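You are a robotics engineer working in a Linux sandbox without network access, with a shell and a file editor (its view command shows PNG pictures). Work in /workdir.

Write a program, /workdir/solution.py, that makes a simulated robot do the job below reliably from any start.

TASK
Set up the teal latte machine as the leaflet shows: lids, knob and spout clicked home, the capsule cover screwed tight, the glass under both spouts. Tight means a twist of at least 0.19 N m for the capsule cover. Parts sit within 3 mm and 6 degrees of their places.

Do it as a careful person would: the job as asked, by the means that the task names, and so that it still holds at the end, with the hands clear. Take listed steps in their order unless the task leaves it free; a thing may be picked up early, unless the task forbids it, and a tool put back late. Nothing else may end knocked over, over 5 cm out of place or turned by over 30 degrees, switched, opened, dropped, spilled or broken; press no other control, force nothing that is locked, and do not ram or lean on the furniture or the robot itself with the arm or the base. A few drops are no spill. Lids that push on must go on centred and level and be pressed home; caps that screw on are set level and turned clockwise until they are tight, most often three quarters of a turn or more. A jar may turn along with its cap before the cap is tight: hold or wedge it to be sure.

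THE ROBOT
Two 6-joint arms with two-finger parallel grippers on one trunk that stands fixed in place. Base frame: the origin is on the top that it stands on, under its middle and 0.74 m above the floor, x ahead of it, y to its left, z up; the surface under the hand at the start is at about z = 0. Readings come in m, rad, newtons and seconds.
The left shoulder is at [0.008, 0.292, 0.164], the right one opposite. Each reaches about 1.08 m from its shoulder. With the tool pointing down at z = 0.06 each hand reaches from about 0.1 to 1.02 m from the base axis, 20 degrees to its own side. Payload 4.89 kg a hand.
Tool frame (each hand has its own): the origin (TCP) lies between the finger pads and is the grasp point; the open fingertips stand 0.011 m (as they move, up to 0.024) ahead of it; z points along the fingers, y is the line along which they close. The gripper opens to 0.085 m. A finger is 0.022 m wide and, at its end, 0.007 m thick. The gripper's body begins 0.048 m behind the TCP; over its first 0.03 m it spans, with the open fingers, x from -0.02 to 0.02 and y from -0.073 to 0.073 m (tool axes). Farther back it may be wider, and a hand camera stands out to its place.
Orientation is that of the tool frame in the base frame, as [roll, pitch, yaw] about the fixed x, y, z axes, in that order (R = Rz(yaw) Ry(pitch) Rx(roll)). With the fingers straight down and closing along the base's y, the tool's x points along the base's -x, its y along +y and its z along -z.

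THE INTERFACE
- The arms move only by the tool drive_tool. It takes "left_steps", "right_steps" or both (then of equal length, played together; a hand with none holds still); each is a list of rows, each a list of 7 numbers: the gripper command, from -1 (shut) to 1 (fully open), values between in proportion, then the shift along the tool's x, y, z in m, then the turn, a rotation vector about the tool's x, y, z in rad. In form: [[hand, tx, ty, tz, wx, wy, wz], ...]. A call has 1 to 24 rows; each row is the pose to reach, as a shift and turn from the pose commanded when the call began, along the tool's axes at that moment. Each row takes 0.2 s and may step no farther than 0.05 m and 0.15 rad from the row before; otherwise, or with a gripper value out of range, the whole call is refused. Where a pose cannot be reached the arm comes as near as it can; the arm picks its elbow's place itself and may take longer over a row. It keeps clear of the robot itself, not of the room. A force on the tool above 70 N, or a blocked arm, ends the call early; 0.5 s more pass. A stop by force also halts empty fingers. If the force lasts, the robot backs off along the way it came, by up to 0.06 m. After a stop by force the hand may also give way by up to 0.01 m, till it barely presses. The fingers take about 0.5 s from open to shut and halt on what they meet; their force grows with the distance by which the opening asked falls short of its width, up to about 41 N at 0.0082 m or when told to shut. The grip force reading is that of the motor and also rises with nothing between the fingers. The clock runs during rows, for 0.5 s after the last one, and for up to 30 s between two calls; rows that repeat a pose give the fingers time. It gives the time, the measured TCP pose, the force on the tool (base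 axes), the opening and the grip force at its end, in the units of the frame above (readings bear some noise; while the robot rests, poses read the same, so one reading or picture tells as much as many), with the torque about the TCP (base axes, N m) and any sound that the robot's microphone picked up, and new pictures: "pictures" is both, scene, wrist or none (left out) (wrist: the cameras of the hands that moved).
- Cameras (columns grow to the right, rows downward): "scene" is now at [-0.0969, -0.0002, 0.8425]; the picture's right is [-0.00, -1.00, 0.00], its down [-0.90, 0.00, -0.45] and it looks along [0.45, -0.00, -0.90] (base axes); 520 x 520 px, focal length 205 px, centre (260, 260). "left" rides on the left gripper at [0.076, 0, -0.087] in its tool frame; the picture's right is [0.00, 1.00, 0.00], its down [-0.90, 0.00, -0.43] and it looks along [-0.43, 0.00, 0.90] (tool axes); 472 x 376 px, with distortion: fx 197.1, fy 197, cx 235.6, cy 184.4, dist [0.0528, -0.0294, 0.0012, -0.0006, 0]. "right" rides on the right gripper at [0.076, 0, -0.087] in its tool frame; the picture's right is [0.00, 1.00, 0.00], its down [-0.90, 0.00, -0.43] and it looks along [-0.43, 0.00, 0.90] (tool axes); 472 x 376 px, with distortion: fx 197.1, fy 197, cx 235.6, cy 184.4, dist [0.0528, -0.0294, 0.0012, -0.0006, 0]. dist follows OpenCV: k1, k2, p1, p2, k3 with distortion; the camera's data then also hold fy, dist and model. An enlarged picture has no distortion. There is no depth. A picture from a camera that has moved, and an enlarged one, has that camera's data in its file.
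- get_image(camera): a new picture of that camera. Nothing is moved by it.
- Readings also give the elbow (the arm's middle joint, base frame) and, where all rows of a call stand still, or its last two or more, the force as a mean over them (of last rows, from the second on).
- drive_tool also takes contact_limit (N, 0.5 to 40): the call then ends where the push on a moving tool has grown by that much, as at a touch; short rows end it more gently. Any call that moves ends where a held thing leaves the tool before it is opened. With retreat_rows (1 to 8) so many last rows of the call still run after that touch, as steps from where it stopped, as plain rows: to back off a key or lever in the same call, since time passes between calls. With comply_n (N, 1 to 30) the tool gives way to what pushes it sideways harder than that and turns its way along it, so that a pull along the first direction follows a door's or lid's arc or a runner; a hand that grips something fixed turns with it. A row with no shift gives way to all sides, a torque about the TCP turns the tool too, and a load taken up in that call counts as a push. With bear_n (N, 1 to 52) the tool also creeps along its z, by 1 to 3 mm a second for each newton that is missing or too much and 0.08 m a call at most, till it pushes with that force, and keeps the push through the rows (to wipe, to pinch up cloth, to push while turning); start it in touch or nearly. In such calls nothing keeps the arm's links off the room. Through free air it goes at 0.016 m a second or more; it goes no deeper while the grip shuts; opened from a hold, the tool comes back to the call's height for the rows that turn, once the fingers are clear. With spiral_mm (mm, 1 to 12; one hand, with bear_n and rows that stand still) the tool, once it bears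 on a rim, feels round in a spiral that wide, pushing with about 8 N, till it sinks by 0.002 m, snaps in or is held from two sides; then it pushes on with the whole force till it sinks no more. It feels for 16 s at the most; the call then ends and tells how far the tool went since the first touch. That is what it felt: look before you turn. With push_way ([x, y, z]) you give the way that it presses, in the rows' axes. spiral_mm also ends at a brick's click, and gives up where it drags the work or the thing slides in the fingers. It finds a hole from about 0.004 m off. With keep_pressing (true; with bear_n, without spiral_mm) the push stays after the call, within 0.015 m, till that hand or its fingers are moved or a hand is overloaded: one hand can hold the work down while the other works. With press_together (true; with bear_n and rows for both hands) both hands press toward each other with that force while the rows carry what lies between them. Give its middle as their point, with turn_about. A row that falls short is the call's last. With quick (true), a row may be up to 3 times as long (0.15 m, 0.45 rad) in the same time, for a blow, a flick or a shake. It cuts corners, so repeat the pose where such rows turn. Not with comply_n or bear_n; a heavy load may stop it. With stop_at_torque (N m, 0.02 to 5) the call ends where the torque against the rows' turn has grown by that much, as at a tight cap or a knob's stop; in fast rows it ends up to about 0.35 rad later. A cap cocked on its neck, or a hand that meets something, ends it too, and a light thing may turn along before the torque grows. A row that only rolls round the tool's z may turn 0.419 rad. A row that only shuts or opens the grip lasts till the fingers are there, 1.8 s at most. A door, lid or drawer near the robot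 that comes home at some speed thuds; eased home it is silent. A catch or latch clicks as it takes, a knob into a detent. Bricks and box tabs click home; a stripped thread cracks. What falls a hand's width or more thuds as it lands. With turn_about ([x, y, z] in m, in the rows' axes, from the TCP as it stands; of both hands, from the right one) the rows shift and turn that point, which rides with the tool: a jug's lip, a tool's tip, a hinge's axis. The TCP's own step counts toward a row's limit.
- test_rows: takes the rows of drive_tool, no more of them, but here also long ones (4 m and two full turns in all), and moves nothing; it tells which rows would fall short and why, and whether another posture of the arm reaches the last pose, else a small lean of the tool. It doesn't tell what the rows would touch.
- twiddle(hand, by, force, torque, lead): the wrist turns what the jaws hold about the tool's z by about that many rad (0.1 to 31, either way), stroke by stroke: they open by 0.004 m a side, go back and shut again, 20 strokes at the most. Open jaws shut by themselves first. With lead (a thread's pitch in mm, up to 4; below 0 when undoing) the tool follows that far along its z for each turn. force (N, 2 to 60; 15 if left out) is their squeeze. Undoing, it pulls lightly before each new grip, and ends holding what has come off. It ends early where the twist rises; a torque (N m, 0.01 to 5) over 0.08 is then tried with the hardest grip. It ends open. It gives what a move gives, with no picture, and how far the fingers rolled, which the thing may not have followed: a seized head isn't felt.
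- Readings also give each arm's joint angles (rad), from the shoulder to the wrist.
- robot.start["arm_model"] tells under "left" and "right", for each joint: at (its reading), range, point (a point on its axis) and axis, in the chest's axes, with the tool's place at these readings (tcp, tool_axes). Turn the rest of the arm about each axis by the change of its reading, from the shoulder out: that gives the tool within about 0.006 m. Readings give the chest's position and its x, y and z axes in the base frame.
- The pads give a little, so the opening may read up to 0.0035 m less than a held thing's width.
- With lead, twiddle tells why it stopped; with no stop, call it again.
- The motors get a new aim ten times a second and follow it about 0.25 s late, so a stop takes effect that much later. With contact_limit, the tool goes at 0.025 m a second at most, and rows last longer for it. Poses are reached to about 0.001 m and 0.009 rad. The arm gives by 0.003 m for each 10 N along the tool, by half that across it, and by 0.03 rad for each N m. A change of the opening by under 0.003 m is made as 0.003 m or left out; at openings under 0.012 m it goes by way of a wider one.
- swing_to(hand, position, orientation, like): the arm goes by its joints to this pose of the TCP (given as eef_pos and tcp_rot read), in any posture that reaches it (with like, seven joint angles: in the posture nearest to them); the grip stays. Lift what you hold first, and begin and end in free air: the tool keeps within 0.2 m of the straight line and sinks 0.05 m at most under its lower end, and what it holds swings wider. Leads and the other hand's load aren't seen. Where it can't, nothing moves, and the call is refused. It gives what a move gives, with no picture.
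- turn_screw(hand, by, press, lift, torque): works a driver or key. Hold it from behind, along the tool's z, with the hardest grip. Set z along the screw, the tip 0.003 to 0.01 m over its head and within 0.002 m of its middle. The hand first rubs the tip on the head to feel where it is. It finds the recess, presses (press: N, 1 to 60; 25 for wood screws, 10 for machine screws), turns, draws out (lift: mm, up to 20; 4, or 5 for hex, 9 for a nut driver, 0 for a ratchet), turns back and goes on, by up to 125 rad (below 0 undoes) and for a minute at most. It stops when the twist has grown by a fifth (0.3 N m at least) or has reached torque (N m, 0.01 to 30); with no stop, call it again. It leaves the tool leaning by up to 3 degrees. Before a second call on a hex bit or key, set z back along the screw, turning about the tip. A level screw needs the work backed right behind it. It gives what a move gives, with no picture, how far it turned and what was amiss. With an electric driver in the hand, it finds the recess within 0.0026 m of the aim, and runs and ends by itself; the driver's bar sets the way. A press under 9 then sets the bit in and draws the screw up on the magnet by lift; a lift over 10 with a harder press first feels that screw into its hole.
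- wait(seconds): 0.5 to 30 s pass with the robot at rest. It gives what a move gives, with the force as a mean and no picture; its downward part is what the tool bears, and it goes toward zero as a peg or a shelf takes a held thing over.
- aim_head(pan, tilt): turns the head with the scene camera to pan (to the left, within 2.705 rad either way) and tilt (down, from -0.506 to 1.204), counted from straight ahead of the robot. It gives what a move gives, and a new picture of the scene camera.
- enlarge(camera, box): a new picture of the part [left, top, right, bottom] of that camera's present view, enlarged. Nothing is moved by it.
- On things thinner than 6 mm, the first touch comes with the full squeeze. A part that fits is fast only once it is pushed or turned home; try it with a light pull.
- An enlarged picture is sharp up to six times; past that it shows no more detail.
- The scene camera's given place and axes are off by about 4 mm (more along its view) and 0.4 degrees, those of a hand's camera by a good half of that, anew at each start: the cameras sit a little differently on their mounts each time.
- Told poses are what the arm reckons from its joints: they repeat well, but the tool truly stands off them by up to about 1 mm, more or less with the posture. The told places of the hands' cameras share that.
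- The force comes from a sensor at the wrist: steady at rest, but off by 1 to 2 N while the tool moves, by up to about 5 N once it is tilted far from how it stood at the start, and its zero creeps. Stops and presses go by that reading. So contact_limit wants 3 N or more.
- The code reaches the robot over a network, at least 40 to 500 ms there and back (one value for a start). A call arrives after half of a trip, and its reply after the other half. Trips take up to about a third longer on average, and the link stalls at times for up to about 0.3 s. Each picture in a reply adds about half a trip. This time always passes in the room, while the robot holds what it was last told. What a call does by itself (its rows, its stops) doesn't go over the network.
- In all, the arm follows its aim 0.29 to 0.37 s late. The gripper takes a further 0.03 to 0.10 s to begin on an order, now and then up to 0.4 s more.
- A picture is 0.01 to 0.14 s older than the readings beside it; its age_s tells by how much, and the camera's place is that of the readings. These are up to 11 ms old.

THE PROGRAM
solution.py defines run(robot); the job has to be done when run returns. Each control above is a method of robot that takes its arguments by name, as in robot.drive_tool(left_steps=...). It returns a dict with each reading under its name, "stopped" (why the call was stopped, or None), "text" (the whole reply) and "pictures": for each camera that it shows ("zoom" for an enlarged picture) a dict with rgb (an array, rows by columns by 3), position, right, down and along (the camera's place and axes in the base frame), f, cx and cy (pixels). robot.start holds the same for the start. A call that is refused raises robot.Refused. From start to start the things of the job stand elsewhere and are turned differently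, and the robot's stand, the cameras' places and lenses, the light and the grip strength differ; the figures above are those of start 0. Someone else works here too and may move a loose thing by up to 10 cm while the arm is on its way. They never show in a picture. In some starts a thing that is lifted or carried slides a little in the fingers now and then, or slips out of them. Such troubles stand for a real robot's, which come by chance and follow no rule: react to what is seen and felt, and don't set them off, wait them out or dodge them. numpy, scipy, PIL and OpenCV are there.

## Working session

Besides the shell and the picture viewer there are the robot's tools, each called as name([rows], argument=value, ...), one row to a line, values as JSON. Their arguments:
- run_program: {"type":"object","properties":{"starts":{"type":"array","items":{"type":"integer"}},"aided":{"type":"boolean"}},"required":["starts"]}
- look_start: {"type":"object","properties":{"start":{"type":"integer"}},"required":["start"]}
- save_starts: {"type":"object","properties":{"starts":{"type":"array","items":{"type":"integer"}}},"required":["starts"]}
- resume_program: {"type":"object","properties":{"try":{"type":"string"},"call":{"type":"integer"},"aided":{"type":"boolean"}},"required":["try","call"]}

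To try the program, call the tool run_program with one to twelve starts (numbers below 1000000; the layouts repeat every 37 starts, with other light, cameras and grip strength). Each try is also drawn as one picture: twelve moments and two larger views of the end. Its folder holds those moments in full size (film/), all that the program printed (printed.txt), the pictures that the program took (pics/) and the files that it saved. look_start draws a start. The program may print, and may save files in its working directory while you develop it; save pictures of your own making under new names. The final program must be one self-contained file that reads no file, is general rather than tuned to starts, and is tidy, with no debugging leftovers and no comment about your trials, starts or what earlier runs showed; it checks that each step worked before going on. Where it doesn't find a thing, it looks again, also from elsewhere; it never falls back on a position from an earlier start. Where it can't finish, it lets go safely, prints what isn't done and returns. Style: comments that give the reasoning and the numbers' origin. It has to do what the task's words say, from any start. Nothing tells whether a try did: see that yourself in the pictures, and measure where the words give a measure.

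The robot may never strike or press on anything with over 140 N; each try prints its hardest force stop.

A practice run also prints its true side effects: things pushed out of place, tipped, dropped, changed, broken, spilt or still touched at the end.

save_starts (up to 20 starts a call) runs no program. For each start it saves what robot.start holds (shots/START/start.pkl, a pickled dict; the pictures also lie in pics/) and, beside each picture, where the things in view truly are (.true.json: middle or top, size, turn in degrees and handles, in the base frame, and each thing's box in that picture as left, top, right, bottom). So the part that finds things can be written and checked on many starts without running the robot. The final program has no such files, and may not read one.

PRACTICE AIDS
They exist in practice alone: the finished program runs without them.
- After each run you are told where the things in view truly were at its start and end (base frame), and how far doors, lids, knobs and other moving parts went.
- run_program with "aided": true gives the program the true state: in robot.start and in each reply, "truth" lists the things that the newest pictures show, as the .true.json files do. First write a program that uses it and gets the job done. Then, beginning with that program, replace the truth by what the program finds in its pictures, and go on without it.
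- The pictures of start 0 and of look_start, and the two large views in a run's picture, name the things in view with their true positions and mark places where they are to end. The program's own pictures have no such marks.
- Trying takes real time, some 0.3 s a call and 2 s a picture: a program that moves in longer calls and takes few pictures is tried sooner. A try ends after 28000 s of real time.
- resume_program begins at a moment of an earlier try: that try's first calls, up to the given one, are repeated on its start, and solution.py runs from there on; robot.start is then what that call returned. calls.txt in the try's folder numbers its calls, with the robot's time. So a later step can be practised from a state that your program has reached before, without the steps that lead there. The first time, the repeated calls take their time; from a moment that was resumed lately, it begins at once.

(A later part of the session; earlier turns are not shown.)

```bash
cd /workdir && wc -l src/*.py && cat tools/build.py && cat src/j_job.py
```

```text
    89 src/a_geom.py
   162 src/b_shape.py
   292 src/c_kit.py
   255 src/d_view.py
   255 src/e_find.py
   231 src/f_arm.py
   260 src/g_cell.py
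   290 src/h_plan.py
   198 src/i_look.py
   377 src/j_job.py
  2409 total
import sys,glob
parts=sorted(glob.glob('/workdir/src/*.py'))+['/workdir/dev/%s.py'%n for n in sys.argv[1:]]
open('/workdir/solution.py','w').write(''.join(open(p).read() for p in parts))
compile(open('/workdir/solution.py').read(),'solution.py','exec')
print('built',sum(1 for _ in open('/workdir/solution.py')),'lines')


# ---------------------------------------------------------------- the job

# Where a part lands on its seat's rim, it is tried at these offsets (m), in steps smaller than the tightest fit.
# The fingers centre it between them, so it is likelier to be off along the pads (x).
PECKS = sorted(((.9 * MM * (i + j % 2 / 2), .8 * MM * j) for i in range(-5, 5) for j in range(-3, 4)),
               key=lambda peck: math.hypot(peck[0] / 1.6, peck[1]))[:40]


class Job(Surveyor):

    # --- measuring

    def measure(self, hand, part, afresh=False):
        """Put a loose part's place right by a close look, or give it up if it isn't there."""
        pose = self.places[part]
        view = self.look(hand, apply(pose, part.shape.hull))
        view.places = without(self.places, part)
        # The tube, where it stands just in front of the lens, hides a whole part.
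        if visible(view, part.shape, pose) < .2:
            return
        if afresh:
            # From some sides it can't be told which way a lying part's mouth points.
            lying = [attitude for attitude in self.attitudes([part]) if fallen(attitude[1])]
            _, _, self.places[part] = identify(view, lying, (part, pose))
            if lean_of(inv(pose) @ self.places[part]) > 30 * DEG:
                raise Trouble(f'the {part.name} lies otherwise than it seemed')
        self.places[part], met = locate(view, part, pose)
        # The earlier look was good to 4 mm. A part that has been moved may still fit with some of its edges.
        if met < .45 or norm((middle_of(part, self.places[part]) - middle_of(part, pose))[:3, 3]) > 8 * MM:
            self.lose(part, pose)
            raise Trouble(f'the {part.name} does not show where it was')

    def measure_load(self, hand):
        """See how the load sits in the fingers, where it may have slid. If the picture doesn't tell, touch will."""
        part, pose = hand.load[0], hand.load_pose
        view = self.look(hand, apply(pose, part.shape.hull), .02)
        pads = hand.pose @ shift(z=fingertip(hand.width) - 7 * MM)
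        found, met = seek(view, part.shape, pose, BY_ITS_HEAD if part in IN_BLOCK else IN_HAND, pads)
        if met > .4 and visible(view, part.shape, pose) > .5:
            hand.load = part, inv(hand.pose) @ found

    def measure_seat(self, hand, part):
        """The seat as this camera sees it from here.

        The load is measured from the same place, so the errors of camera and arm cancel out.
        """
        host = self.places[part.host]
        reach = max(part.radius + .015, .045)
        mouth = apply(host @ part.seat, [(x, y, part.depth) for x in (-reach, reach) for y in (-reach, reach)])
        view = self.look(hand, mouth, 0)
        # By itself a dark or a clear host can mislead, so the machine is first fitted with all that sits on it.
        seen = inv(view.pose) @ host
        terms = [(view, thing.shape, lambda x, there=inv(host) @ self.places[thing]: seen @ nudge(x) @ there)
                 for thing in (MACHINE, *self.seated)]
        # A recess has edges only 3 mm apart in the picture, so a plain fit may settle on the wrong one.
        plain = fit(terms, AS_A_WHOLE, (5, 3, 2, 1.2, .8, .8))
        rivals = [fit(terms, AS_A_WHOLE, (2, 1.2, .8, .8), start)
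                  for start in hunt(view, MACHINE.shape, self.places[MACHINE], 2 * AS_A_WHOLE, host)[:3]]
        x, met = max([plain] + rivals, key=lambda result: result[1] + .02 * (result is plain))
        # If the machine has just been found anew, it is this picture that is poor.
        if met < .4 and not self.failures[MACHINE, part]:
            self.failures[MACHINE, part] += 1
            self.lose(MACHINE, self.places[MACHINE])
            raise Trouble('the machine does not show where it was')
        closer, met = refit(view, part.host.shape, host @ nudge(x), WITH_PLAY, (2, 1, .8, .8))
        return self.seat_of(part, closer if met > SEEN else host @ nudge(x))

    def measure_hole(self, hand, part, spot):
        """The hole in which a part is to wait: its own seat, if the spot lies that high, or else that in the block."""
        if spot[2, 3] > BLOCK.height:
            return self.measure_seat(hand, part)
        self.measure(hand, BLOCK)
        return self.places[BLOCK] @ IN_BLOCK[part]

    # --- taking

    def grasp(self, plan):
        part, hand, width = plan.part, plan.hand, plan.grip.width
        self.idle(self.other(hand), [plan.rest])
        self.travel(hand, hover(part, self.places[part], plan.tool))
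        self.jaws(hand, opened(width))
        self.measure(hand, part, afresh=fallen(self.places[part]))
        goal = self.places[part] @ plan.tool
        self.go(hand, hover(part, self.places[part], plan.tool))
        self.line(hand, goal, contact_limit=5)
        # The lowest grips leave only a millimetre under the fingers, so a touch at the very end is the bench.
        if norm(hand.pose[:3, 3] - goal[:3, 3]) > 3 * MM:
            self.lose(part, self.places[part])
            raise Trouble(f'the fingers met something on their way down to the {part.name}')
        # Someone may have moved it meanwhile, so the last look comes just before the fingers shut.
        self.measure(hand, part)
        pose = self.places[part]
        self.settle(hand, pose @ plan.tool, within=.4 * MM)
        # The capsule is thin and gets half the squeeze.
        self.jaws(hand, width - (4 * MM if part is CAPSULE else 10 * MM))
        if not hand.opening + MM < hand.width < width + 2 * MM:
            self.jaws(hand, opened(width))
            self.lose(part, pose)
            raise Trouble(f'the fingers did not meet the {part.name}')
        hand.load = part, inv(hand.pose) @ self.places.pop(part)

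    def take(self, plan):
        self.grasp(plan)
        self.go(plan.hand, hover(plan.part, plan.hand.load_pose, plan.tool), .012)
        self.measure_load(plan.hand)

    # --- placing

    def set_down(self, hand, spot):
        """Lower the load onto this spot of the bench till it touches, or into the hole there, and let go."""
        part = hand.load[0]
        self.travel(hand, hand.carrying_to(self.way_in(part, spot)[0]), .05)
        self.measure_load(hand)
        if on_bench(part, spot):
            self.go(hand, hand.carrying_to(raised(spot, 8 * MM)), 8 * MM, contact_limit=5)
            self.line(hand, hand.carrying_to(raised(spot, -.02)), 2 * MM, contact_limit=4)
        else:
            spot = standing(*self.measure_hole(hand, part, spot)[:2, 3], yaw_of(spot), spot[2, 3])
            self.insert(hand, part, spot)
        pose = kept_level(part, spot, hand.load_pose)
        try:
            self.let_go(hand)
        finally:
            self.places[part] = pose
            # What is laid on its side may roll or tip, and has to be found anew.
            if fallen(pose) or part in self.dropped:
                self.dropped.add(part)
                self.lose(part, pose)

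    def put(self, plan):
        part, hand = plan.part, plan.hand
        self.idle(self.other(hand), [plan.rest])
        # The machine may have been moved meanwhile, by up to 0.1 m.
        self.travel(hand, hand.carrying_to(self.way_in(part, self.seat_of(part) @ plan.spin)[0]), .11)
        self.measure_load(hand)
        goal = self.measure_seat(hand, part) @ plan.spin
        if part is GLASS:
            # It has only millimetres to spare over the grid's edge, and may have slid down in the fingers.
            self.go(hand, hand.carrying_to(self.way_in(part, goal)[0]), contact_limit=5)
        self.insert(hand, part, goal)
        try:
            if part is COVER:
                self.screw(hand)
            elif part.catch and plan.grip in part.grips:
                # The pads hold some 25 N along them before they slide.
                self.press(hand, 18)
        finally:
            # Whatever goes wrong now, a pull at the part would take its host along.
            self.let_go(hand)
        self.places[part] = goal
        self.finish(hand, part, shift(*self.places[MACHINE][:3, 1] * TRAY_OUT * (part is TRAY)) @ goal)

    def finish(self, hand, part, home):
        """Bring a part that has entered its seat to this pose, and check it."""
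        if part is TRAY:
            self.slide_tray(hand)
        elif part.catch and part is not COVER and not self.fast:
            # The spout may swing as the fingers let go, and once it has clicked it can't be turned any more.
            if part is SPOUT:
                self.check(hand, part, home, pressed=False)
            self.press_with_fingertips(hand, part)
        self.places[part] = home
        found = self.check(hand, part, home)
        # What looks the same turned by half counts as unturned, since further seats go by its axes.
        seat = self.places[part.host] @ part.seat
        self.places[part] = seat @ turn(z=yaw_of(inv(seat) @ found) * (part is COVER))
        self.seated.append(part)

    def insert(self, hand, part, goal):
        """Lower the load till it lies in its seat, or on its catch. Where it meets the rim, try beside."""
        def entered():
            """The glass just stands on the grid. Other parts must be about halfway from rim to catch."""
            slack = np.clip(.4 * (part.depth - part.catch), 2 * MM, 5 * MM) if part.depth else 5 * MM
            return hand.load_pose[2, 3] - goal[2, 3] < part.catch + slack

        # A push far from the pads would tip the part in the fingers; a thin stem may rub as it goes in.
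        limit = 7 if part in (TUBE, KNOB, SPOUT) and np.hypot(*inv(hand.load[1])[:2, 3]) < .035 else 4
        for peck in PECKS[:1] * 2 + PECKS[1:] * bool(part.depth):
            _, entry, there = self.way_in(part, shift(*apply(turn(z=hand.pads_yaw), (*peck, 0))) @ goal)
            self.go(hand, hand.carrying_to(entry), 8 * MM, contact_limit=5)
            self.settle(hand, hand.carrying_to(entry), hand.load[1][:3, 3])
            self.line(hand, hand.carrying_to(raised(there, -3 * MM)), 1.5 * MM, contact_limit=limit)
            if not entered():
                self.measure_load(hand)
            if entered():
                return
            self.go(hand, raised(hand.pose, entry[2, 3] - hand.load_pose[2, 3]), 5 * MM)
        raise Trouble(f'the {part.name} does not go into its seat')

    def press(self, hand, force):
        """Push down till there is a click or this force. The arm gives, so that 3 mm add 7 N."""
        start, free, asked = hand.pose, hand.force[2], 0
        while not self.fast and hand.force[2] - free < force and asked < (force / 2 + 3) * MM:
            asked += 3 * MM
            if self.drive(hand, [raised(hand.pose, -k * MM) for k in (1, 2, 3, 3, 3)])['stopped']:
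                return
        if asked:
            # Rows count from the pose that was asked for: this only takes the strain off the arm.
            self.line(hand, raised(hand.pose, asked - (start[2, 3] - hand.pose[2, 3])), 4 * MM)

    def press_with_fingertips(self, hand, part):
        """Push a part home from above, with more than the 45 N that the stiffest catch takes."""
        way = self.fingertip_press(hand, part)
        if way is None:
            raise Trouble(f'no room to press the {part.name} home')
        self.jaws(hand, 0)
        self.travel(hand, way[0])
        for _ in range(2):
            self.go(hand, raised(way[1], 6 * MM), contact_limit=5)
            self.line(hand, raised(way[1], -4 * MM), 1.5 * MM, contact_limit=4)
            self.press(hand, 50)
            self.go(hand, way[0])
            if self.fast:
                return

    def screw(self, hand):
        """Turn the cover till it is tight: 0.3 N m, half as much again as is asked for."""
        rolled = 0
        for _ in range(4):
            text = self.call('twiddle', hand=hand.side, by=6.3, force=25, torque=.3, lead=2)['text']
            rolled += float(re.search(r'rolled: ([-\d.]+)', text)[1])
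            if 'torque asked' in text:
                break
        self.fast = 'torque asked' in text and rolled > 1.5 * math.pi
        if not self.fast:
            # Tight after less than three quarters of a turn, it sits cocked; never tight, it has missed the thread.
            self.call('twiddle', hand=hand.side, by=-min(rolled, 9) - 2, force=25, lead=-2)
            raise Trouble('the capsule cover has not run down its thread')

    def let_go(self, hand):
        if hand.load:
            self.places[hand.load[0]], hand.load = hand.load_pose, None
        self.jaws(hand, opened(hand.width + MM))
        self.go(hand, backed(hand.pose), .012)

    def slide_tray(self, hand):
        way = self.tray_push(hand, self.places)
        if way is None:
            raise Trouble('no room to push the drip tray in')
        above, before, home = way
        self.jaws(hand, 0)
        self.travel(hand, above)
        self.go(hand, before, contact_limit=5)
        self.line(hand, between(before, home, 1.12), 2.5 * MM, contact_limit=5)
        self.go(hand, between(hand.pose, before, .3))
        self.go(hand, raised(hand.pose, .06))

    def check(self, hand, part, goal, pressed=True):
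        """See that a part has stayed in its seat, if need be by a second look from elsewhere. Gives its pose."""
        if hand.opening < .01:
            self.jaws(hand, .085)
        # The cover's handle may have come to point anywhere.
        spins = part.turns[:12] if part is COVER else [np.eye(4)]
        goal = goal if pressed else raised(goal, part.catch)
        view = self.look(hand, apply(goal, part.shape.hull))
        for again in (False, True):
            view = again and self.go_and_see(hand, part, goal, .012, distance=.25) or view
            pose = max((goal @ spin for spin in spins), key=lambda pose: refit(view, part.shape, pose, LET_GO[0])[1])
            found, met = seek(view, part.shape, pose, LET_GO, middle_of(part, pose), doubt=.08)
            off = inv(goal) @ found
            # Without a click, only its height can tell that a part is past its catch. The cover has to be tight.
            past = not (part.catch and pressed) or part is not COVER and off[2, 3] < part.catch / 2
            askew = lean_of(off) if len(part.turns) > 2 else norm(rotvec(off))
            placed = met > .4 and norm(off[:2, 3]) < 2.4 * MM and abs(off[2, 3]) < 3 * MM and askew < 4.5 * DEG
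            if placed and (past or self.fast):
                return found
        if self.fast:
            print(f'The {part.name} is fast, but the pictures do not show it squarely in its place.')
            return found
        self.places[part] = found
        if met < SEEN:
            self.lose(part, goal)
        raise Trouble(f'the {part.name} does not sit in its place')

    # --- the whole job

    def back_off(self):
        """Bring a hand that is among things out into free air: up, back along itself, or out of the bay."""
        for hand in self.hands:
            space = self.space(hand)
            here = space.gaps(hand.joints, hand.width, hand.load)[0]
            if here < .015 or hand.pose[2, 3] < .12:
                lines = [chain([hand.pose, shift(*length * way) @ hand.pose], 5)[1:]
                         for way in (UP, -hand.pose[:3, 2], np.array([-1, 0, .03])) for length in (.07, .03)]
                gaps = np.array([space.gaps(hand.solve(line), hand.width, hand.load) for line in lines])
                merits = np.where(gaps.min(1) > min(here, 0) - 2 * MM, gaps.sum(1), -np.inf)
                if np.isfinite(merits.max()):
                    self.line(hand, lines[merits.argmax()][-1], .01, contact_limit=10)

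    def choose(self, part):
        """The plan that puts a part in, or that makes way for it; if need be, with both arms out of the way."""
        for _ in range(2):
            if plan := self.plan(part) or self.detour(part):
                return plan
            self.retire(*self.hands)
        return None

    def home_of(self, part):
        """Where a part that has entered its seat, and is not held, has to end; or None."""
        for spin in part.turns if part in self.places else ():
            seat = self.places[part.host] @ part.seat
            x, y, z = apply(inv(seat), self.places[part][:3, 3])
            if (abs(x) < 4 * MM and -4 * MM - TRAY_OUT * (part is TRAY) < y < 4 * MM and z < part.catch + 3 * MM
                    and norm(rotvec(inv(seat @ spin) @ self.places[part])) < 10 * DEG):
                return seat @ spin
        return None

    def hand_on(self, plan, tries):
        """Bring a load to where it was to go, by what is known now; or else set it down, to be taken afresh."""
        onward = self.plan(plan.part, plan.spot, plan) if tries < (4 if plan.part in IN_BLOCK else 2) else None
        if onward and onward.spot is None:
            self.put(onward)
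        elif onward:
            self.idle(self.other(plan.hand), [onward.rest])
            self.set_down(plan.hand, onward.spot @ onward.spin)
        elif (spot := self.parking(plan.hand)) is not None:
            self.set_down(plan.hand, spot)
        else:
            self.retire(*self.hands)
            raise Trouble(f'no room to set the {plan.part.name} down')

    def install(self, part):
        """Take a part to its seat and bring it home, setting aside what is in the way."""
        plan, tries, troubled, self.fast = None, 0, False, False
        for _ in range(30):
            try:
                if troubled:
                    self.back_off()
                troubled = False
                self.survey(part)
                if plan and plan.hand.load:
                    self.hand_on(plan, tries)
                # What will not go home at the second time is taken out and put in afresh.
                elif plan and (home := self.home_of(part)) is not None and (self.fast or tries < 2):
                    self.finish(plan.hand, part, home)
                else:
                    plan, tries = self.choose(part), 0
                    if not plan:
                        break
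                    self.take(plan)
            except Trouble as trouble:
                print(f'Trouble: {trouble}.')
                troubled, tries = True, tries + 1
                if plan:
                    self.failures.update([(plan.hand, plan.grip), (plan.hand, plan.part)])
                if max(self.failures[MACHINE], self.failures[part]) > 2:
                    break
            if part in self.seated:
                return
        raise Trouble(f'the {part.name} could not be fitted')

    def wind_up(self):
        """Set down what is still held, and bring the hands clear."""
        self.wary |= bool(self.missing())
        for hand in sorted(self.hands, key=lambda hand: not hand.load):
            try:
                self.back_off()
                if hand.load and (spot := self.parking(hand)) is not None:
                    self.set_down(hand, spot)
                self.retire(hand)
            except Trouble as trouble:
                print(f'Trouble: {trouble}.')


def run(robot):
    job = Job(robot)
    try:
        for part in PARTS:
            job.install(part)
    except Exception as trouble:
        # Whatever the reason, the hands must not be left holding something, or among the things.
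        print(f'Giving up: {trouble}.')
    job.wind_up()
    left = [part.name for part in PARTS if part not in job.seated]
    print(f'Not fitted: {", ".join(left)}.' if left else 'The latte machine is set up.')
```

```bash
cd /workdir && cat src/c_kit.py
```

```text
# ------------------------------------------------------------- the gripper
# Sizes in mm and tool axes, measured in pictures that one hand took of the other.

def fingertip(width):
    """How far the fingertips stand ahead of the TCP: they swing on links of 57 mm."""
    return .0245 - .0572 + math.sqrt(.0572 ** 2 - (width / 2 - .005) ** 2)


def finger_joints(width):
    """Half the opening, the fingertip's z, and the (y, z) of the joints of a finger's links."""
    half, tip = width / 2 / MM, fingertip(width) / MM
    knuckle = np.array([57, -64]) + np.array([7, -25]) * width / .085
    return half, tip, np.array([(13, -80), (half + 8, tip - 43), (half + 26, tip - 51), knuckle, (35, -90)])


@functools.lru_cache
def hand_shape(width):
    """What the hand hides from the cameras."""
    half, tip, joints = finger_joints(width)
    shape = Shape().body(18, 34, 12, [(-100, 0), (-50, 4)], edges=None).drum(38, [(-200, 0), (-100, 0)], edges=None)
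    for side in (-1, 1):
        shape.box(10.5, 3.3, tip - 38, tip - 1, (0, side * (half + 4)), edges=None)
        shape.box(8, 3, tip - 40, tip - 6, (0, side * (half + 10)), edges=None)
        for (a, b), depth in zip(zip(joints, joints[1:]), (18, 13, 13, 13)):
            y, z = b - a
            frame = shift(0, side * a[0] * MM, a[1] * MM) @ turn(x=math.atan2(-side * y, z))
            shape.box(depth, 6, -3, math.hypot(y, z) + 3, frame=frame, edges=None)
    return shape


@functools.lru_cache
def hand_balls(width):
    """Balls (x, y, z, radius in m) that fill the hand: those of the fingers, and the rest."""
    half, tip, joints = finger_joints(width)
    fingers = [(x, half + 3.5, tip - z, 3.5) for x in (-7.5, 0, 7.5) for z in (3.5, 11, 21, 33)]
    fingers += [(x, half + 8, tip - z, 5) for x in (-3, 3) for z in (11, 21, 33)]
    body = [(x, *(a + (b - a) * share), 8) for (a, b), depth in zip(zip(joints, joints[1:]), (12, 7, 7, 7))
            for x in (-depth, depth) for share in (.5, 1)]
    body += [(0, 9, -64, 17), (0, 25, -84, 19)]
    fingers, body = (np.vstack([side, np.multiply(side, (1, -1, 1, 1))]) for side in (fingers, body))
    body = np.vstack([body, [(0, 0, -z, 40) for z in (115, 140, 170, 200)],
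                      [(-42, 0, -95, 18), (-42, 0, -112, 18), (82, 0, -99, 21), (54, 0, -108, 12)]])
    return fingers * MM, body * MM


@dataclass(eq=False)
class Grip:
    """The tool's pose in a part's frame, the part's width there, the tilt in degrees, and how little it is liked."""
    tool: np.ndarray
    width: float
    tilt: float
    cost: float


def tool_at(point, yaw, tilt, width):
    """The tool with its fingertips' middle at this point.

    With yaw and tilt 0 the fingers point down and close along y, with the camera towards -x;
    a tilt leans the hand towards its camera's side.
    """
    return shift(*point) @ turn(z=yaw) @ turn(y=math.pi - tilt) @ shift(z=-fingertip(width))


def grips(width, low, yaws=(0,), tilts=(0, 15, -15, 30, -30, 45, -45), ahead=(0,), best_tilt=0, cost=0):
    """Ways to hold a part where it is this wide, with no fingertip lower than 'low' (mm).

    Yaws and tilts are in degrees; 'ahead' moves the fingertips along the pads' width.
    """
    out = []
    for yaw, tilt, step in itertools.product(yaws, tilts, ahead):
        # The lower corner of a tilted pad, which is 22 mm wide, sets the height.
        point = apply(turn(z=yaw * DEG), [step * MM, 0, (low + 11 * abs(math.sin(tilt * DEG))) * MM])
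        out.append(Grip(tool_at(point, yaw * DEG, tilt * DEG, width * MM), width * MM, abs(tilt),
                        cost + abs(tilt - best_tilt) / 15))
    return out


def slanted(width, height, yaws=(0,), tilts=(45, 60, 90, 120, 135, 180), up=0):
    """Ways to hold a fallen part, with the fingertips at this height of its axis (mm), tilted to either side.

    Going from one slant to the opposite one, the hand turns the part by a quarter. 'up' moves the pads
    along their width, away from the bench. Pads that stand square reach 4 mm past the axis.
    """
    return [Grip(tool_at((0, 0, height * MM), yaw * DEG, tilt * DEG, width * MM)
                 @ shift(up * MM * np.sign(tilt), 0, 4 * MM * (tilt % 90 == 0)),
                 width * MM, abs(tilt), abs(abs(tilt) % 90 - 45) / 30)
            for yaw in yaws for tilt in {*tilts, *np.negative(tilts)} - {-180}]


def endwise(width, middle, past, tilts=(0,)):
    """Ways to hold a fallen part with the fingers closing along its axis, at this point (x, z) and so far past it.

    They serve to take it away from what it has rolled against.
    """
    frame = shift(middle[0] * MM, 0, middle[1] * MM)
    return [Grip(frame @ turn(x=side * 90 * DEG) @ grip.tool, grip.width, 90, grip.cost)
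            for side in (1, -1) for grip in grips(width, -past, (0, 180), tilts, cost=2)]


def by_the_nozzle():
    """Ways to hold the spout that lies on its side: by its nozzle, whose axis is 4 mm over the bench.

    The pads' corners reach 3.5 mm past that axis. They close level, though the spout slopes by 4 degrees.
    Unless the camera is on the side of the spout's top, a finger hides its head.
    """
    nozzle = shift(-.053, 0, .004) @ turn(y=28.3 * DEG)
    return [Grip(nozzle @ grip.tool, grip.width, 90, grip.cost + 4 * (grip.tool[2, 0] < 0)) for tilt in (36, 45, 52, 58)
            for grip in slanted(8, 0, (86, 94, 266, 274), (tilt,), up=11 - 3.5 / math.cos(tilt * DEG))]


# ----------------------------------------------------- the machine's parts
# All sizes (mm) were measured in the hand cameras' pictures. A thing's frame stands under
# its middle; the machine's x runs to its right and its y to its back.

class Thing:
    """period: the turn after which it looks the same (0: round). colours: what it looks like.

    rests: how it stands on the bench, with a span of headings. falls: the same for how it may lie after a fall.
    """

    def __init__(self, name, shape, period=2 * math.pi, colours=()):
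        self.name, self.shape, self.period, self.colours = name, shape, period, colours
        self.height = shape.samples[:, 2].max(initial=0)
        self.radius = np.hypot(*shape.samples[:, :2].T).max(initial=0)
        self.rests, self.falls = [(np.eye(4), (0, period))], []


class Part(Thing):
    """A thing that has a seat on a host.

    depth: how far (mm) it sinks between first entering the seat and being home. catch: the last
    stretch of that, which takes a push or a thread.
    """

    def __init__(self, name, shape, period, colours, grips, host, seat, depth, catch=0, round_=False):
        super().__init__(name, shape, period, colours)
        self.grips, self.host = grips, host
        self.seat, self.depth, self.catch = shift(*np.multiply(seat, MM)), depth * MM, catch * MM
        # The turns that make no difference to a grip or to the seat.
        self.turns = [turn(z=a) for a in np.arange(0, 6.28, 15 * DEG if round_ or not period else period)]
        self.fallen_grips = []

    def may_fall(self, attitudes, fallen_grips):
        """Note how it may come to lie, as (roll, pitch, spin about its own axis) in degrees, and how it is held then."""
        self.fallen_grips = fallen_grips
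        for roll, pitch, spin in np.multiply(attitudes, DEG):
            pose = turn(roll, pitch) @ turn(z=spin)
            points = apply(pose, self.shape.samples[:, :3])
            middle = (points.min(0) + points.max(0)) / 2
            rest = shift(-middle[0], -middle[1], -points[:, 2].min()) @ pose
            self.falls.append((rest, (0, self.period if lean_of(pose) > 179 * DEG else 2 * math.pi)))


def machine_shape():
    shape = Shape()
    for half, middle in ((58.5, -84.5), (55.5, 87.5)):
        shape.box(half, 85, 3, 28, (middle, 0), hides=False)
    shape.box(29, 47, 3, 28, (3, 38), edges=None, hides=False).line([(-26, -9), (32, -9)], 28)
    shape.box(143, 85, 0, 4, edges=None)
    shape.mark(38.7, 28.2, 0, 28, (95, -45)).mark(43.7, 28.2, 0, 28, (-91, 20)).ring(8, 13, (-91, 20), 1)
    shape.body(41.5, 41.5, 5, [(28, 0), (172, 0), (174, .8), (175, 2.5)], (3, 38), edges='outline')
    shape.body(34, 21, 3, [(138, 0), (172, 0), (173.5, .6), (174.5, 2)], (3, -23.5), edges='outline')
    shape.drum(7, [(127, 3), (138, 0)], (3, -35), edges=None)
    shape.drum(22.5, [(175, 0), (183, 0)], (3, 25.2), edges=None, hides=False)
    shape.ring(22.5, 183, (3, 25.2), 1).ring(20.5, 183, (3, 25.2), -1)
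    for i, j in itertools.product(range(-2, 3), repeat=2):
        shape.mark(1.3, 1.3, 0, 175, (3 + 4.7 * i, 25.2 + 4.7 * j), -1)
    return shape


def grid_shape():
    shape = Shape()
    for slot in range(6):
        shape.mark(19.3, 2, 0, 14, (0, (slot - 2.5) * 9.5)).mark(19.3, 2, 0, 0, (0, (slot - 2.5) * 9.5), face=-1)
    # Each slot fits the next one too, so the slots must not outvote the outline.
    shape.samples[:, 14] *= np.where(np.abs(shape.samples[:, 3]) > .5, .2, 1)
    return shape.box(28, 37, 6, 14).box(24.5, 33.5, 0, 5.5, edges='outline')


def vessel_shape(half, height):
    """A clear box with walls of 2.5 mm, whose rim is lighter than its surroundings."""
    shape = Shape(clear=True).body(half, 27, 4, [(0, 0), (height, 0)], edges='outline')
    return shape.mark(half, 27, 4, height, tone=1).mark(half - 2.5, 24.5, 2, height, tone=-1)


def frothing_lid_shape():
    shape = Shape().box(38, 27.5, 6, 30).box(34.3, 23.6, 0, 6, edges='outline')
    for hole in ((-26, -13), (14, 4)):
        shape.ring(8.3, 30, hole, -1).ring(6, 30, hole, 1).ring(4.8, 30, hole, -1)
    return shape


MACHINE = Thing('machine', machine_shape(), colours=('teal',))
TRAY = Part('drip tray',
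            Shape().body(28, 37, 4, [(0, 2), (2, 0), (23.3, 0), (24, .7)], edges='outline', hides=False)
            .hollow(25.6, 34.6, 6, 24, 2).mark(26, 35, 2, 24).mark(23.5, 32.5, 0, 6.4, tone=1),
            math.pi, ('grey',),
            grips(56, 6, (90,), (12, 20, 28, 0), (-30,), 12) + grips(56, 6, (90,), (-24, -32), (30,), -24, 1.5)
            + grips(56, 6, (90,), cost=2) + grips(74, 6, cost=2),
            MACHINE, (3, -45, 8), 20)
GRID = Part('drip grid', grid_shape(), math.pi, ('grey', 'cream'),
            grips(56, 7, (90,), (12, 18, 26, 34), (-24, -14), 18) + grips(56, 7, (90,), (-34, -42), (24, 14), -34, 1.5)
            + grips(56, 7, (90,), (0,), cost=2) + grips(74, 7, cost=2),
            TRAY, (0, 0, 18), 6)
TANK = Part('water tank', vessel_shape(42.5, 140), math.pi, ('clear',),
            grips(54, 108), MACHINE, (-91, 20, 13), 15)
TANK_LID = Part('tank lid',
                Shape().body(43, 27.5, 2, [(6, 1), (7, 0), (11, 0), (12, 1)], edges='outline')
                .body(21.5, 6, 2.5, [(12, 0), (24.5, 0), (26, 1.5)], edges='outline')
                .box(39.3, 23.7, 0, 6, edges='outline'),
                math.pi, ('grey',), grips(12, 13.5) + grips(43, 13.5, (90,), cost=1.5), TANK, (0, 0, 134), 6, catch=2)
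CAPSULE = Part('capsule',
               Shape().drum(18.3, [(0, 0), (1, 0)], edges='outline')
               .drum(14.7, [(1, 0), (23, 2.6), (26, 4.2)], edges='outline').ring(10.5, 26),
               0, ('purple',), grips(26.5, 10), MACHINE, (3, 25.2, 175), 8)
COVER = Part('capsule cover',
             Shape().drum(27.5, [(0, 0), (32, 0), (34, 2.1)], edges='outline').ring(25.4, 34)
             .body(21.2, 5, 2, [(34, 0), (45, 0), (46, 1)], edges='outline'),
             math.pi, ('grey',), grips(55, 12, tilts=(0, 20, -20)), MACHINE, (3, 25.2, 175), 8, catch=3.3,
             round_=True)
CONTAINER = Part('milk container', vessel_shape(37.5, 95), math.pi, ('clear',),
                 grips(54, 63) + grips(75, 63, (90,), cost=2), MACHINE, (95, -45, 13), 15)
FROTHING_LID = Part('frothing lid', frothing_lid_shape(), 2 * math.pi, ('cream',),
                    grips(55, 9, (0, 180)) + grips(76, 9, (90, 270), cost=2), CONTAINER, (0, 0, 89), 6, catch=2)
TUBE = Part('suction tube',
            Shape().drum(4.3, [(0, 0), (111, 0)], edges='outline').drum(8.05, [(111, 0), (125, 0)]).ring(2, 125, tone=-1),
            0, ('grey', 'cream'), grips(16, 112.5), FROTHING_LID, (14, 4, -81), 111)
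KNOB = Part('froth knob',
            Shape().drum(14, [(0, 0), (20, 0), (22, 2)], edges='outline').ring(12, 22).ring(9, 0, face=-1),
            0, ('brown',), grips(28, 4), TUBE, (0, 0, 111), 14, catch=2)
SPOUT = Part('milk spout',
             Shape().drum(4.3, [(0, 0), (12, 0)], edges='outline')
             .drum(7.9, [(12, 0), (28.2, 0), (30, 1.8)], edges='outline').ring(6.1, 30)
             .rod(4, (0, 0, 20.5), (-46, 0, 17), edges='outline').rod(4, (-46, 0, 17), (-53, 0, 4), edges='outline'),
             2 * math.pi, ('grey',), grips(16, 14.5, (0, 180)), FROTHING_LID, (-26, -13, 18), 12, catch=2)
GLASS = Part('glass',
             Shape(clear=True).drum(27.75, [(0, 5.4), (76.3, 0)], edges='outline')
             .ring(27.75, 76.3, tone=1).ring(24.7, 76.3, tone=-1).ring(19.8, 6.5, tone=1),
             0, ('clear',), grips(52.5, 42, (0,), (-70, -60, -52, -45, -38, 45, 55, 0), best_tilt=-60),
             GRID, (0, -1, 14), 0)
# The leaflet's order.
PARTS = [TRAY, GRID, TANK, TANK_LID, CAPSULE, COVER, CONTAINER, FROTHING_LID, TUBE, KNOB, SPOUT, GLASS]

# The attitudes follow from the shapes. The grid and the tank lid don't stay on their edges: let go
# at 75 degrees, they tip over onto their feet.
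FLAT_SIDES = [(90, 0, 0), (0, 90, 0), (180, 0, 0)]
TRAY.may_fall(FLAT_SIDES, slanted(56, 12, (90,)) + slanted(74, 12))
GRID.may_fall([(75, 0, 0), (180, 0, 0)], slanted(56, 4.5, (90,), (135,)) + slanted(56, 3, (90,), (120,))
              + slanted(56, 9, (90,), (180,)) + slanted(74, 9, tilts=(180,)))
TANK.may_fall(FLAT_SIDES, slanted(54, 115, tilts=(45, 90)) + slanted(54, 25, tilts=(135, 180)))
TANK_LID.may_fall([(75, 0, 0), (0, 75, 0), (147, 0, 0)], slanted(55, 9, tilts=(120, 135, 180))
                  + slanted(78.6, -3, (90,), (130,)) + slanted(78.6, 1, (90,), (180,)))
CAPSULE.may_fall([(0, 105.7, 0), (0, 180, 0)],
                 slanted(26.5, 15, tilts=(45, 60, 75)) + slanted(36.6, 9, tilts=(135, 150, 180)))
COVER.may_fall([(0, 90, spin) for spin in (0, 45, 90, 135)] + [(0, 150, 90), (0, 180, 0)],
               slanted(55, 18) + endwise(46, (0, 23), 3))
CONTAINER.may_fall(FLAT_SIDES, slanted(54, 70, tilts=(45, 90)) + slanted(75, 70, (90,), (45, 90))
                   + slanted(54, 25, tilts=(135, 180)))
FROTHING_LID.may_fall(FLAT_SIDES + [(-90, 0, 0), (0, -90, 0)], slanted(55, 18, (0, 180)) + slanted(76, 18, (90, 270)))
TUBE.may_fall([(0, 88.1, 0)], slanted(16, 118.4, tilts=(60,), up=-2) + slanted(16, 117, tilts=(90,))
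              + [grip for height in (30, 60, 90) for grip in slanted(8.6, height, tilts=(90,))])
KNOB.may_fall([(0, 90, 0), (0, 180, 0)], slanted(28, 11) + endwise(22, (0, 11), 3))
# From its head the spout is brought onto its side, by way of a stand with the arm up from which it rolls over.
SPOUT.may_fall([(90, 0, 4.3), (-90, 0, -4.3), (0, 98, 0), (0, 192, 0)],
               by_the_nozzle() + slanted(15.8, 21, tilts=(45, 140, 180)) + endwise(30, (0, 15), 5, (0, 25, -25))
               + endwise(8, (-27, 18.5), 4.5, (0, 25, -25)))
GLASS.may_fall([(0, 86, 0), (0, 180, 0)], slanted(52.5, 50, tilts=(45, 90)) + slanted(48, 24, tilts=(135, 180))
               + endwise(76, (0, 38), 3))

# The tube and the spout are stuck in a wooden block, at these places; the spout sags in its hole.
BLOCK = Thing('drying block', Shape().box(40, 20, 0, 36, (22.5, 0)).box(22.5, 20, 0, 26, (-40, 0)), colours=('brown',))
IN_BLOCK = {TUBE: shift(.0465, 0, .006), SPOUT: shift(-.0023, 0, .024) @ turn(y=-3 * DEG)}
TUBE.rests = SPOUT.rests = []

# The leaflet (A3) leans back by 28 degrees. Where it stands at first tells where its riser, the bench's
# walls and the pendant lamp are, and from where on the bench belongs to the neighbouring job.
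LEAFLET = Thing('leaflet', Shape().box(210, 1, 0, 301, frame=shift(0, -.0925, .1) @ turn(x=-28.3 * DEG)),
                colours=('grey', 'cream'))
LEAFLET.rests = [(np.eye(4), (-120 * DEG, -60 * DEG))]
ROOM = Thing('room', Shape().box(220, 103, 0, 98, (0, -3), edges=None)
             .box(100, 900, 0, 1500, (-710, 0), edges=None).box(1500, 100, 0, 1500, (0, 195), edges=None)
             .box(300, 60, 0, 75, (740, -200), edges=None).box(300, 120, 0, 380, (880, 0), edges=None)
             .box(200, 400, 0, 200, (990, -300), edges=None)
             .drum(320, [(725, 0), (1400, 0)], (285, -630), edges=None, hides=False))

# In the base frame: the bench's top, and the mast of the scene camera.
BENCH = Thing('bench', Shape().box(2000, 2000, -100, 0, edges=None, hides=False))
MAST = Thing('mast', Shape().drum(51, [(0, 0), (45, 0)], edges=None).drum(44, [(45, 0), (88, 0)], edges=None)
             .box(92, 28, 88, 108, (-17, 0), edges=None).rod(21, (-2, 0, 105), (-100, 0, 515), edges=None)
             .rod(45, (-100, 0, 500), (-130, 0, 900), edges=None, hides=False))
```

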